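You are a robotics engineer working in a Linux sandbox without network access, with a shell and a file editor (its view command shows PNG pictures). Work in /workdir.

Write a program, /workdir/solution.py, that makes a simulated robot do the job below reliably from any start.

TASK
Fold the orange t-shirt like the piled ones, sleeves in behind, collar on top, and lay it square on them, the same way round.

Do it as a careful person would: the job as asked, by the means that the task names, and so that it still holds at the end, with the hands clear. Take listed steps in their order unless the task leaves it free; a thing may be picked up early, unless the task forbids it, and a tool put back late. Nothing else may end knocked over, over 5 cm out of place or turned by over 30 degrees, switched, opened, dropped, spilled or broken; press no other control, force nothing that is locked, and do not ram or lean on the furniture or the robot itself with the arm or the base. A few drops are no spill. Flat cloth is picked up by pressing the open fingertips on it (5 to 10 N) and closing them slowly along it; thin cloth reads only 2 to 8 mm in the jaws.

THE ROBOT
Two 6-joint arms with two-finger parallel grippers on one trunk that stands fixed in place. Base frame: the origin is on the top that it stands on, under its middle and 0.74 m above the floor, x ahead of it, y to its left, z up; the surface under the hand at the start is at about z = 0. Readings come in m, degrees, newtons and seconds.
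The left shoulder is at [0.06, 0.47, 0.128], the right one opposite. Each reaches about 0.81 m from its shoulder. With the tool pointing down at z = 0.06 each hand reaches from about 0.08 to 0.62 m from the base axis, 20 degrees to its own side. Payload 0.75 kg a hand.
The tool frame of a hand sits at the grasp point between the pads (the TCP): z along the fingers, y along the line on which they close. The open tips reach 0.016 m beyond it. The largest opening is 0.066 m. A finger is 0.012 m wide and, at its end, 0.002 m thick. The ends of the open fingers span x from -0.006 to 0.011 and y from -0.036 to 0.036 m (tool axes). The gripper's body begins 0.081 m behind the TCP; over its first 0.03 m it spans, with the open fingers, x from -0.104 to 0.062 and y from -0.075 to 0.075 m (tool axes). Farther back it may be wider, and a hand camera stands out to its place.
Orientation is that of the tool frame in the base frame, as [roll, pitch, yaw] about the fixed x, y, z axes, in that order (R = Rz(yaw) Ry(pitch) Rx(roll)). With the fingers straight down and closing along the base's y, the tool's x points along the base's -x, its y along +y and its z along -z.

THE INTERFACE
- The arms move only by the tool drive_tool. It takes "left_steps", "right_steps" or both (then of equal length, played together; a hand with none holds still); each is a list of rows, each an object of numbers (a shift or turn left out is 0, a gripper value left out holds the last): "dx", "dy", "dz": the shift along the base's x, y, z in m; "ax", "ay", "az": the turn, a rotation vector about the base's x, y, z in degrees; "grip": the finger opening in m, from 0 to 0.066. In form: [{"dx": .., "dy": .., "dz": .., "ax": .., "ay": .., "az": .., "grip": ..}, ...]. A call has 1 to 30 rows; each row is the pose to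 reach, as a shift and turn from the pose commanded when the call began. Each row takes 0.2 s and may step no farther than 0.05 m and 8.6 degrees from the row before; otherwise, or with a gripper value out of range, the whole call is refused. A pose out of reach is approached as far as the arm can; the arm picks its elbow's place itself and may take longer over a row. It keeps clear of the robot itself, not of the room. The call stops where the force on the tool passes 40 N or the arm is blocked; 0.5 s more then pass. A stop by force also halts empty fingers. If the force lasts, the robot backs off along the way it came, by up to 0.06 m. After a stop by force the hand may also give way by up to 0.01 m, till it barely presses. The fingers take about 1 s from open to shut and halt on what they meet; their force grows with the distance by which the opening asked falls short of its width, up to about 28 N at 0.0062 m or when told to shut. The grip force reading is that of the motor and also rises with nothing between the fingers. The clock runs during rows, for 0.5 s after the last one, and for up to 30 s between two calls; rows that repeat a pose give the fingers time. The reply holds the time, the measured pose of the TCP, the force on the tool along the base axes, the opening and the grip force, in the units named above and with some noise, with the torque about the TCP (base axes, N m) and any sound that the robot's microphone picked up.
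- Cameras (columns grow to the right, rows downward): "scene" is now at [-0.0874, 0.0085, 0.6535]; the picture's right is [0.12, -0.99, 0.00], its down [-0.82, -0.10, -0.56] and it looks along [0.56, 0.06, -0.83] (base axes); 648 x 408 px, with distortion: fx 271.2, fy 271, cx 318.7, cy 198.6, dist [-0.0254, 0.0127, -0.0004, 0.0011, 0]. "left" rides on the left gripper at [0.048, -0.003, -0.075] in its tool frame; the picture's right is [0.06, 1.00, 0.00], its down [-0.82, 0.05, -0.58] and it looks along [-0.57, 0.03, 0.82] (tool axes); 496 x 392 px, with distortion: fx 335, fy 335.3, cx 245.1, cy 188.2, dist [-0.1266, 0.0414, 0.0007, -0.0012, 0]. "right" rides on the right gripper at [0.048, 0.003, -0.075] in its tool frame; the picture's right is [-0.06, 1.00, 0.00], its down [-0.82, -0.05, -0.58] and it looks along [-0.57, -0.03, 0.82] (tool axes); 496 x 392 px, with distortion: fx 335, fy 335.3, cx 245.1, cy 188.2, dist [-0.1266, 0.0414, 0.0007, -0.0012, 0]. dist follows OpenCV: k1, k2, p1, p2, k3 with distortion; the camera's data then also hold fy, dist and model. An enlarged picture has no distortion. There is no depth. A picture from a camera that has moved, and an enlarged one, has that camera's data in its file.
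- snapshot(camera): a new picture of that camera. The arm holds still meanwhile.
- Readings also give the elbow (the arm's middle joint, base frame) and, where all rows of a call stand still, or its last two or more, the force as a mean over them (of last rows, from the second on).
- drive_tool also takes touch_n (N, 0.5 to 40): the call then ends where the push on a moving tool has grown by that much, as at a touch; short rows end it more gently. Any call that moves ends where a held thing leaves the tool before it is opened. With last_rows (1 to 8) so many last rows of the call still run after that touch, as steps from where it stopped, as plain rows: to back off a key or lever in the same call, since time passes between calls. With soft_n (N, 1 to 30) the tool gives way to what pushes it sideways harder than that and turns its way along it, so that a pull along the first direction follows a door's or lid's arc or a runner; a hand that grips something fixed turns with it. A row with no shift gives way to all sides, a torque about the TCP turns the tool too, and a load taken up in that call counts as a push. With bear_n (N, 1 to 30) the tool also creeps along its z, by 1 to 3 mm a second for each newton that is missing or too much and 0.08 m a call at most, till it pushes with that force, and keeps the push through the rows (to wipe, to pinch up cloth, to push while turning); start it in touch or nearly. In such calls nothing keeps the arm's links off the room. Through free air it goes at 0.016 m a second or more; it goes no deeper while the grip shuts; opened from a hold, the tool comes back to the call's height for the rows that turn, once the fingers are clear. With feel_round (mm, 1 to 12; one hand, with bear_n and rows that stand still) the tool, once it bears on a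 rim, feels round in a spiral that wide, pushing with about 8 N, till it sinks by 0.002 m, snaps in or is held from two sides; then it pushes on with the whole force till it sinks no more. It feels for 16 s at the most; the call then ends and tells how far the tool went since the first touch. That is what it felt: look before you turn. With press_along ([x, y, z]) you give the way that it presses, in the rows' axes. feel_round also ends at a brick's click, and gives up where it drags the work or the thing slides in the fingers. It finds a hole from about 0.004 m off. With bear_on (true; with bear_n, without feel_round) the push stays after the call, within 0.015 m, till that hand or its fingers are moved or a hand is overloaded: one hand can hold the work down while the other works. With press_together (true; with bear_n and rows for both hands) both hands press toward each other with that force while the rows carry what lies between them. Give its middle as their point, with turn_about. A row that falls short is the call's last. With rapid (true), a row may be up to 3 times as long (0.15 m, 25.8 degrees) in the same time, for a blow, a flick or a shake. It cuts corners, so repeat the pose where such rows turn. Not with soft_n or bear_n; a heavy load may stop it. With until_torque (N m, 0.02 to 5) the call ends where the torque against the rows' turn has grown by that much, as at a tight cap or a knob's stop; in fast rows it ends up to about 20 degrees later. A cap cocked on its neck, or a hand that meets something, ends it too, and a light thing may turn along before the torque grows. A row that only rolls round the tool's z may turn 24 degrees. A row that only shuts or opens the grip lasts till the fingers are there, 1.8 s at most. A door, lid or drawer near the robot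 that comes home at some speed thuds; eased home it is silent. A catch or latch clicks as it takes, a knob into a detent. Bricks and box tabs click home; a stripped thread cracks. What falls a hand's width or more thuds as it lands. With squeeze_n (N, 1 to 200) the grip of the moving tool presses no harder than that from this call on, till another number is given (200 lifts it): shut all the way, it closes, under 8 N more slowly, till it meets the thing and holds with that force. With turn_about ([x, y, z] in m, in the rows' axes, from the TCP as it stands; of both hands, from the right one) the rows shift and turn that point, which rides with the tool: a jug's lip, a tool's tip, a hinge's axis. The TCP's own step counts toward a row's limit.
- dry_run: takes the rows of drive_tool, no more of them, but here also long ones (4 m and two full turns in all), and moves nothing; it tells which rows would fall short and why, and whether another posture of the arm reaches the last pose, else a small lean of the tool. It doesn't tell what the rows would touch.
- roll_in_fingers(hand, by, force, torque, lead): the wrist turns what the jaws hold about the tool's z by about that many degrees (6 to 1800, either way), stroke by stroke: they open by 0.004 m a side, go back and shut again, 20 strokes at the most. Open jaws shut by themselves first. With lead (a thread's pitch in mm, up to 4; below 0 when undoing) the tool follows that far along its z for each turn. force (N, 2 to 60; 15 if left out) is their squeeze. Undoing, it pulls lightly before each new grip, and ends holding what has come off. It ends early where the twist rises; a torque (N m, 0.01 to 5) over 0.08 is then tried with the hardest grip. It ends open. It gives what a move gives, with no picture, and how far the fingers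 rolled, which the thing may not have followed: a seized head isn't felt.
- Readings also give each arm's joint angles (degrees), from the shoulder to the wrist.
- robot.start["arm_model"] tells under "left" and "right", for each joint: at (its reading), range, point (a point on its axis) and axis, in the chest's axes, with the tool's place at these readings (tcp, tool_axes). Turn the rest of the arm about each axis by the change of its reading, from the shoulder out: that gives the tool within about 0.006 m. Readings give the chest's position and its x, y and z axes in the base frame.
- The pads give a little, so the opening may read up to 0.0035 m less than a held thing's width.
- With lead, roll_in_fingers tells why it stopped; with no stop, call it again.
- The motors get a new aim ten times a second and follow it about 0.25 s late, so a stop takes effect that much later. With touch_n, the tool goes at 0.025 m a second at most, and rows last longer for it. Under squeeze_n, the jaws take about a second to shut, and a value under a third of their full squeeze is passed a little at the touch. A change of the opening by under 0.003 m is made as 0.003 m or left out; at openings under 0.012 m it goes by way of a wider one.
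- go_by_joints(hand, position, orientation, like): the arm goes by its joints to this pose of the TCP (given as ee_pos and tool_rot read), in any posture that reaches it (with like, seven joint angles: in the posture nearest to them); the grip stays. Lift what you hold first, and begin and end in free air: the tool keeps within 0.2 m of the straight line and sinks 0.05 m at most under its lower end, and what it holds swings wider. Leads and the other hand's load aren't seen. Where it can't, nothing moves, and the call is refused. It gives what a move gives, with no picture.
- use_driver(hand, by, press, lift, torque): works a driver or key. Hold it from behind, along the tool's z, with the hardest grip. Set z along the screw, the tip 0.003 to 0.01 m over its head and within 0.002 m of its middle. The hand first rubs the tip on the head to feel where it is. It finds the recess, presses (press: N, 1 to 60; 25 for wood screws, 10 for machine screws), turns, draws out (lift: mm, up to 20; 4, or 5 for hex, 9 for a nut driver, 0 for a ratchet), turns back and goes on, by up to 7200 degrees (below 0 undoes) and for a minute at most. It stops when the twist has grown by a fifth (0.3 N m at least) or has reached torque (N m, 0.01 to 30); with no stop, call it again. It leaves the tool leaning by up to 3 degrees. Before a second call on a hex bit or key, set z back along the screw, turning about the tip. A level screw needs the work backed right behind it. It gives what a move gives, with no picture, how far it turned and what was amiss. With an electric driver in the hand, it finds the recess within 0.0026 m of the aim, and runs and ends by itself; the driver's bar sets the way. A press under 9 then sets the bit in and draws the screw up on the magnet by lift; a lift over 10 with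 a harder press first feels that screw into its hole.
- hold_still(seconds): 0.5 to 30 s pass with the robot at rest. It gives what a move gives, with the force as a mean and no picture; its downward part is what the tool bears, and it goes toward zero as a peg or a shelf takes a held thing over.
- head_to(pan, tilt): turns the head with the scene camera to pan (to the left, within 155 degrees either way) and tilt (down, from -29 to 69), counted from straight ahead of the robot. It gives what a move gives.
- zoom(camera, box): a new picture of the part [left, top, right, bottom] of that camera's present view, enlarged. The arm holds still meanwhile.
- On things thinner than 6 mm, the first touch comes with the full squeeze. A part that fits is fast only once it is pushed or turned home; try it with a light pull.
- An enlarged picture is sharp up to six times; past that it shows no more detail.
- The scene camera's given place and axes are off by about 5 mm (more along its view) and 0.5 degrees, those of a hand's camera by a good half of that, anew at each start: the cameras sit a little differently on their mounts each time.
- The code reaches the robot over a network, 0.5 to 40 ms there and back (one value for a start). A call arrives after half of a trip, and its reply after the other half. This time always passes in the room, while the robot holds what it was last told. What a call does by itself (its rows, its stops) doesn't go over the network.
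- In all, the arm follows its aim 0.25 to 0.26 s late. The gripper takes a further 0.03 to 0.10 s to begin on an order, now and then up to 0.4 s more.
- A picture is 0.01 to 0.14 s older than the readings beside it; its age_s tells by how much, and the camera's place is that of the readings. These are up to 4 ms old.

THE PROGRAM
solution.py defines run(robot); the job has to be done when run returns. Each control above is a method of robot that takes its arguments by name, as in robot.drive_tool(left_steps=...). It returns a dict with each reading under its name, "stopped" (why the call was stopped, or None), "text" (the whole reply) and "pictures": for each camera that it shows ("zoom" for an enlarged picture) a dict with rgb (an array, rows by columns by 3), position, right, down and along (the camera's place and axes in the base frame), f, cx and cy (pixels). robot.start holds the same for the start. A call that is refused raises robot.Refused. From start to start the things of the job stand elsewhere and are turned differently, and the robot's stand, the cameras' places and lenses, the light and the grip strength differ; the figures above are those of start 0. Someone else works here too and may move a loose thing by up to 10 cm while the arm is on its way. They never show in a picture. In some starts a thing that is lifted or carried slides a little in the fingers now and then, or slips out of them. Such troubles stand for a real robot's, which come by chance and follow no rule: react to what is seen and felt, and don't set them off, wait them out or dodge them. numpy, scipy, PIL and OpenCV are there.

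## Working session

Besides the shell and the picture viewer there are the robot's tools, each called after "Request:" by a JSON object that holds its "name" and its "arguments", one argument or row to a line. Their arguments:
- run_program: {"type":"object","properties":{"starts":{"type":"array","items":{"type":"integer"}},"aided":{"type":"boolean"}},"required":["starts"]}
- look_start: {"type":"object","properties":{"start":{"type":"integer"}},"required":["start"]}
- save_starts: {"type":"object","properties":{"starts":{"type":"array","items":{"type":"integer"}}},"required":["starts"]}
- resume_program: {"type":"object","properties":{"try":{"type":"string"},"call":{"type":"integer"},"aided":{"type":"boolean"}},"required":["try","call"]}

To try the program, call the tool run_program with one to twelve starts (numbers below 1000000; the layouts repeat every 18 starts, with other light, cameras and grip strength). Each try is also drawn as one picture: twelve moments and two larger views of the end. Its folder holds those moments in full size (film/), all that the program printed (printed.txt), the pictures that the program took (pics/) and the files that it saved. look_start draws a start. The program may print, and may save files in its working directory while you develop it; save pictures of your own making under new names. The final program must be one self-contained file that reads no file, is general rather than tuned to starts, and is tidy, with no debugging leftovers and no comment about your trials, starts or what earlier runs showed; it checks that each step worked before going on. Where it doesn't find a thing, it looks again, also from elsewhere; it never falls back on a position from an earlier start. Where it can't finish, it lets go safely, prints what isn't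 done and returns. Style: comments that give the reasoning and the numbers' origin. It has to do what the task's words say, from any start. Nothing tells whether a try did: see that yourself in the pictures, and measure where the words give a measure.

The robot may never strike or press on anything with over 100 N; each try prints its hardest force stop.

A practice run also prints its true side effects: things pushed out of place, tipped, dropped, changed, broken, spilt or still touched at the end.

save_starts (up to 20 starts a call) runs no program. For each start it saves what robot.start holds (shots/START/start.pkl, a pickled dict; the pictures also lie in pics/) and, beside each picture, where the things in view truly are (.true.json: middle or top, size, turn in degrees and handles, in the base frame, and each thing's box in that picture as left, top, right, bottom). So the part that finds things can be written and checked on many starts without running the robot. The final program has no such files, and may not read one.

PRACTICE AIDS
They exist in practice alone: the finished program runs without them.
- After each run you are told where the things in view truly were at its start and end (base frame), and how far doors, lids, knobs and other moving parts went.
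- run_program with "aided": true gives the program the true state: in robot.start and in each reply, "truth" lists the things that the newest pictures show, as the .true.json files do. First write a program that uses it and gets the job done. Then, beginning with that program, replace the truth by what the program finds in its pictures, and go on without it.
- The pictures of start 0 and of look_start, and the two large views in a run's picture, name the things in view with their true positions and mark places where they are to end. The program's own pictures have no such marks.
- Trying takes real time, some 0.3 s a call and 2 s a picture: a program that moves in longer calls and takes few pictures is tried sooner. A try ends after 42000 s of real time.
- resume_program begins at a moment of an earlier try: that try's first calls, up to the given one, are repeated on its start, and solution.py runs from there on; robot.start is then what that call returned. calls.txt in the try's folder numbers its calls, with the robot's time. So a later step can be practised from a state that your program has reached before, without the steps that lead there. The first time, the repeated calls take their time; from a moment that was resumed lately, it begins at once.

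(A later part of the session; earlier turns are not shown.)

View /workdir/view/g0.png

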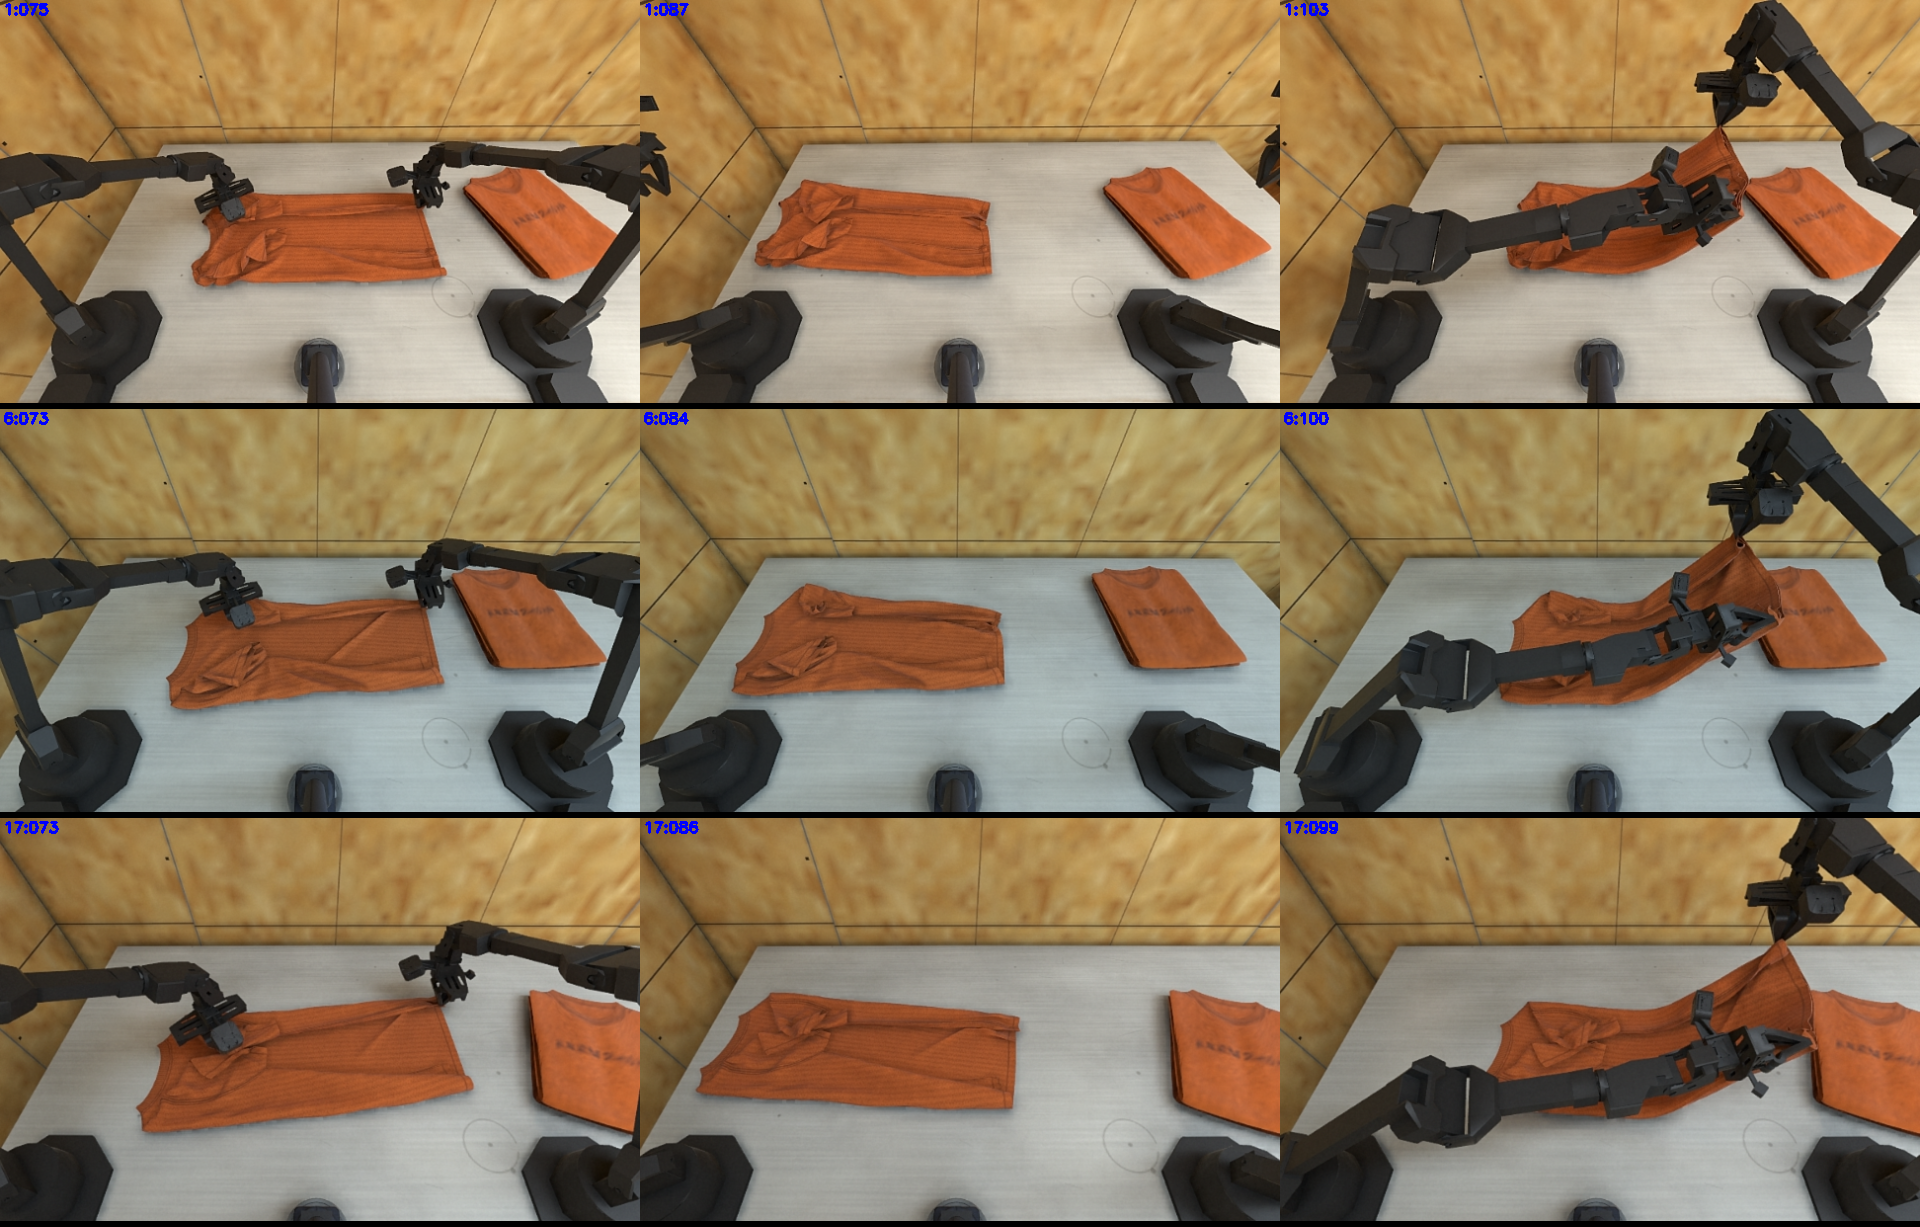

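View /workdir/view/s.png

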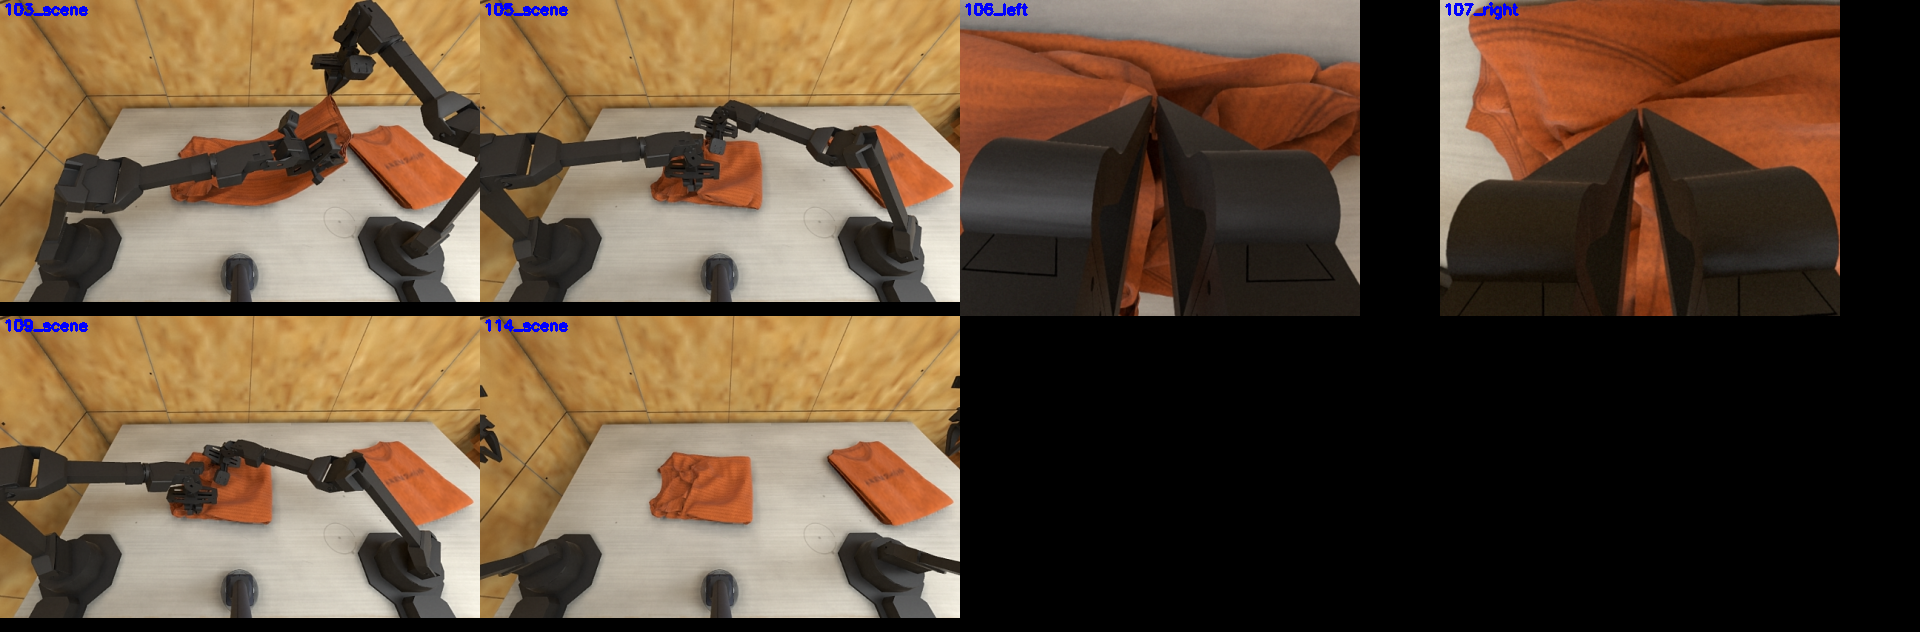

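```bash
cd /workdir && cat dev/mock.py dev/t2.py | head -150
```

```text
import sys,pickle,numpy as np,cv2
sys.path.insert(0,'/workdir/dev')
from scipy.spatial.transform import Rotation as Rot
def ik(sh,p,R):
    w=p-R.apply([0,0,0.2])-sh; az=np.arctan2(w[1],w[0]); r=np.hypot(w[0],w[1]); d=np.linalg.norm(w); a,b=0.306,0.30
    if d>a+b-0.005: return 'far %.3f'%d
    el=np.degrees(np.pi-np.arccos((a*a+b*b-d*d)/(2*a*b))); up=np.arctan2(w[2],r)+np.arccos((a*a+d*d-b*b)/(2*a*d))
    j2=90-np.degrees(up)-10   # from vertical, approx offset
    fa=up-np.radians(el); f=np.array([np.cos(az)*np.cos(fa),np.sin(az)*np.cos(fa),np.sin(fa)]); z=R.apply([0,0,1])
    j6=np.degrees(np.arccos(np.clip(f@z,-1,1)))
    side=np.array([-np.sin(az),np.cos(az),0]); n=np.cross(f,z); n/=np.linalg.norm(n)+1e-9
    j5=np.degrees(np.arctan2(np.cross(side,n)@f,side@n)); y=R.apply([0,1,0]); j7=np.degrees(np.arctan2(np.cross(n,y)@z,n@y))
    out=[]
    if j6>120: out.append('pitch %.0f'%j6)
    if j6<15: out.append('wrist straight %.0f'%j6)
    if abs(j7)>160: out.append('roll %.0f'%j7)
    if abs(j5)>120: out.append('j5 %.0f'%j5)
    if j2<-70 or el>165: out.append('j2 %.0f el %.0f'%(j2,el))
    return ' '.join(out)
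class Mock:
    class Refused(Exception): pass
    def __init__(s,n=8):
        s.start=pickle.load(open(f'/workdir/shots/{n}/start.pkl','rb')); s.t=0; s.polys=[]
        s.p={h:np.array(s.start[h+'_ee_pos']) for h in('left','right')}; s.R={h:Rot.from_euler('xyz',s.start[h+'_tool_rot'],degrees=True) for h in s.p}
        s.w=dict.fromkeys(s.p,0.066); s.f=dict.fromkeys(s.p,0); s.head=(0,50)
    def reply(s):
        r=dict(stopped=None,text='',t=round(s.t,1))
        for h in s.p: r.update({h+'_ee_pos':s.p[h].copy(),h+'_tool_rot':s.R[h].as_euler('xyz',degrees=True),h+'_width':s.w[h],h+'_gripper_force':28,h+'_wrist_force':[0,0,s.f[h]]})
        return r
    def head_to(s,pan,tilt): s.head=(pan,tilt); s.t+=1; return s.reply()
    def zoom(s,**k): return s.reply()
    def hold_still(s,seconds): s.t+=seconds; return s.reply()
    def drive_tool(s,**k):
        for h in s.p:
            rows=k.get(h+'_steps')
            if not rows: continue
            assert len(rows)<=30; p0,R0=s.p[h],s.R[h]; bad=[]
            for r in rows:
                p=p0+[r.get(a,0) for a in('dx','dy','dz')]; R=Rot.from_rotvec([r.get(a,0) for a in('ax','ay','az')],degrees=True)*R0
                assert np.linalg.norm(p-s.p[h])<=0.05 and np.degrees((R*s.R[h].inv()).magnitude())<=8.6
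                s.p[h],s.R[h]=p,R
                if 'grip' in r: assert 0<=r['grip']<=0.066; s.w[h]=max(r['grip'],0.0025)
                e=ik(np.array([0.06,0.47 if h=='left' else -0.47,0.128]),p,R)
                if e: bad.append(f'{p.round(2)} {e}')
            if bad: print('   !!',h,len(bad),bad[0],'...',bad[-1])
            s.f[h]=k.get('bear_n',0); n=len(rows)
        s.t+=0.5+0.2*n; return s.reply()
    def snapshot(s,camera):
        c=dict(s.start['pictures'][camera])
        if camera=='scene':
            R=Rot.from_euler('ZY',s.head,degrees=True); c.update(along=R.apply([1,0,0]),right=R.apply([0,-1,0]),down=R.apply([0,0,-1]))
        else:
            R=s.R[camera]; c.update(position=s.p[camera]+R.apply([0.048,0,-0.075]),right=R.apply([0,1,0]),down=R.apply([-0.819,0,-0.574]),along=R.apply([-0.574,0,0.819]))
        c.pop('dist'); H,W=c['rgb'].shape[:2]; u,v=np.meshgrid(np.arange(W),np.arange(H))
        d=c['along']+((u-c['cx'])/c['f'])[...,None]*c['right']+((v-c['cy'])/c['fy'])[...,None]*c['down']
        im=np.full((H,W,3),200,np.uint8)
        for poly,z in s.polys+getattr(s,'pile',[]):
            m=np.zeros((2400,2400),np.uint8); cv2.fillPoly(m,[((np.array(poly)+1.2)*1000).astype(np.int32)],1)
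            t=(z-c['position'][2])/np.minimum(d[...,2],-1e-3); q=np.clip(((c['position']+t[...,None]*d)[...,:2]+1.2)*1000,0,2399).astype(int)
            im[m[q[...,1],q[...,0]]>0]=(200,100,52)
        c['rgb']=im; r=s.reply(); r['pictures']={camera:c}; return r
def strip(w0,w1,L):
    "x across, y to the collar (0 at the tips)"
    return np.array([(-w0,-L),(w1,-L),(w1,-0.036),(0.093,-0.017),(0.077,0),(0.04,-0.022),(-0.04,-0.022),(-0.077,0),(-0.093,-0.017),(-w0,-0.036)])
import sys; sys.path.insert(0,'/workdir/dev')
import mock,sol,rig; from sol import *
rig.log=print
half=np.array([(-0.143,-0.63),(0.2485,-0.63),(0.2485,-0.25),(0.31,-0.25),(0.373,-0.11),(0.214,0),(0.093,0.043),(0.077,0.06),(0.04,0.038),(-0.04,0.038),(-0.077,0.06),(-0.093,0.043),(-0.143,0.025)])
sleeve=np.array([(-0.1,0),(-0.2,-0.08),(-0.17,-0.22),(-0.1,-0.25)])
for v,pile in [(dict(),Frame((0.47,-0.68),-19)),(dict(stop=0.14,apex=0.38,back=0.1,far_u=0.35),Frame((0.34,-0.56),19))]:
    P.update(v); print('=====',v)
    m=mock.Mock(); job=Job(rig.Spy(m) if len(sys.argv)>1 else m); m.pile=[(pile.world(PILED),0.039)]
    m.polys=[(Frame((0.44,-0.22),5).world(LOOSE),0.006)]
    old,olds=job.slide,job.shove
    def slide(now,goal,*a):
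        old(now,goal,*a); m.polys=[(goal.world(now.local(m.polys[0][0])),0.006)]
    def shove(goal): olds(goal); m.pile=[(goal.world(PILED),0.039)]
    job.slide,job.shove=slide,shove
    job.park(); job.find_pile(); job.first_side(); print('-- second')
    f=Frame((0.308,0.31),0); m.polys=[(f.world(half),0.006),(f.world(sleeve),0.006)]; job.sleeve(); m.polys.pop(); job.second_side(job.sleeve()); print('-- halve')
    m.polys=[(Frame(Frame((0.305,-0.115),-10).world((0,0.63)),-10).world(mock.strip(0.143,0.143,0.69)+[0,0.06]),0.006)]; job.halve()
    m.polys=[(Frame((0.345,0.16),-10).world(mock.strip(0.143,0.143,0.36)),0.006)]
    for n in ('aside','fetch','place','restore'): print('--',n); getattr(job,n)()
    print('t',m.t)
```

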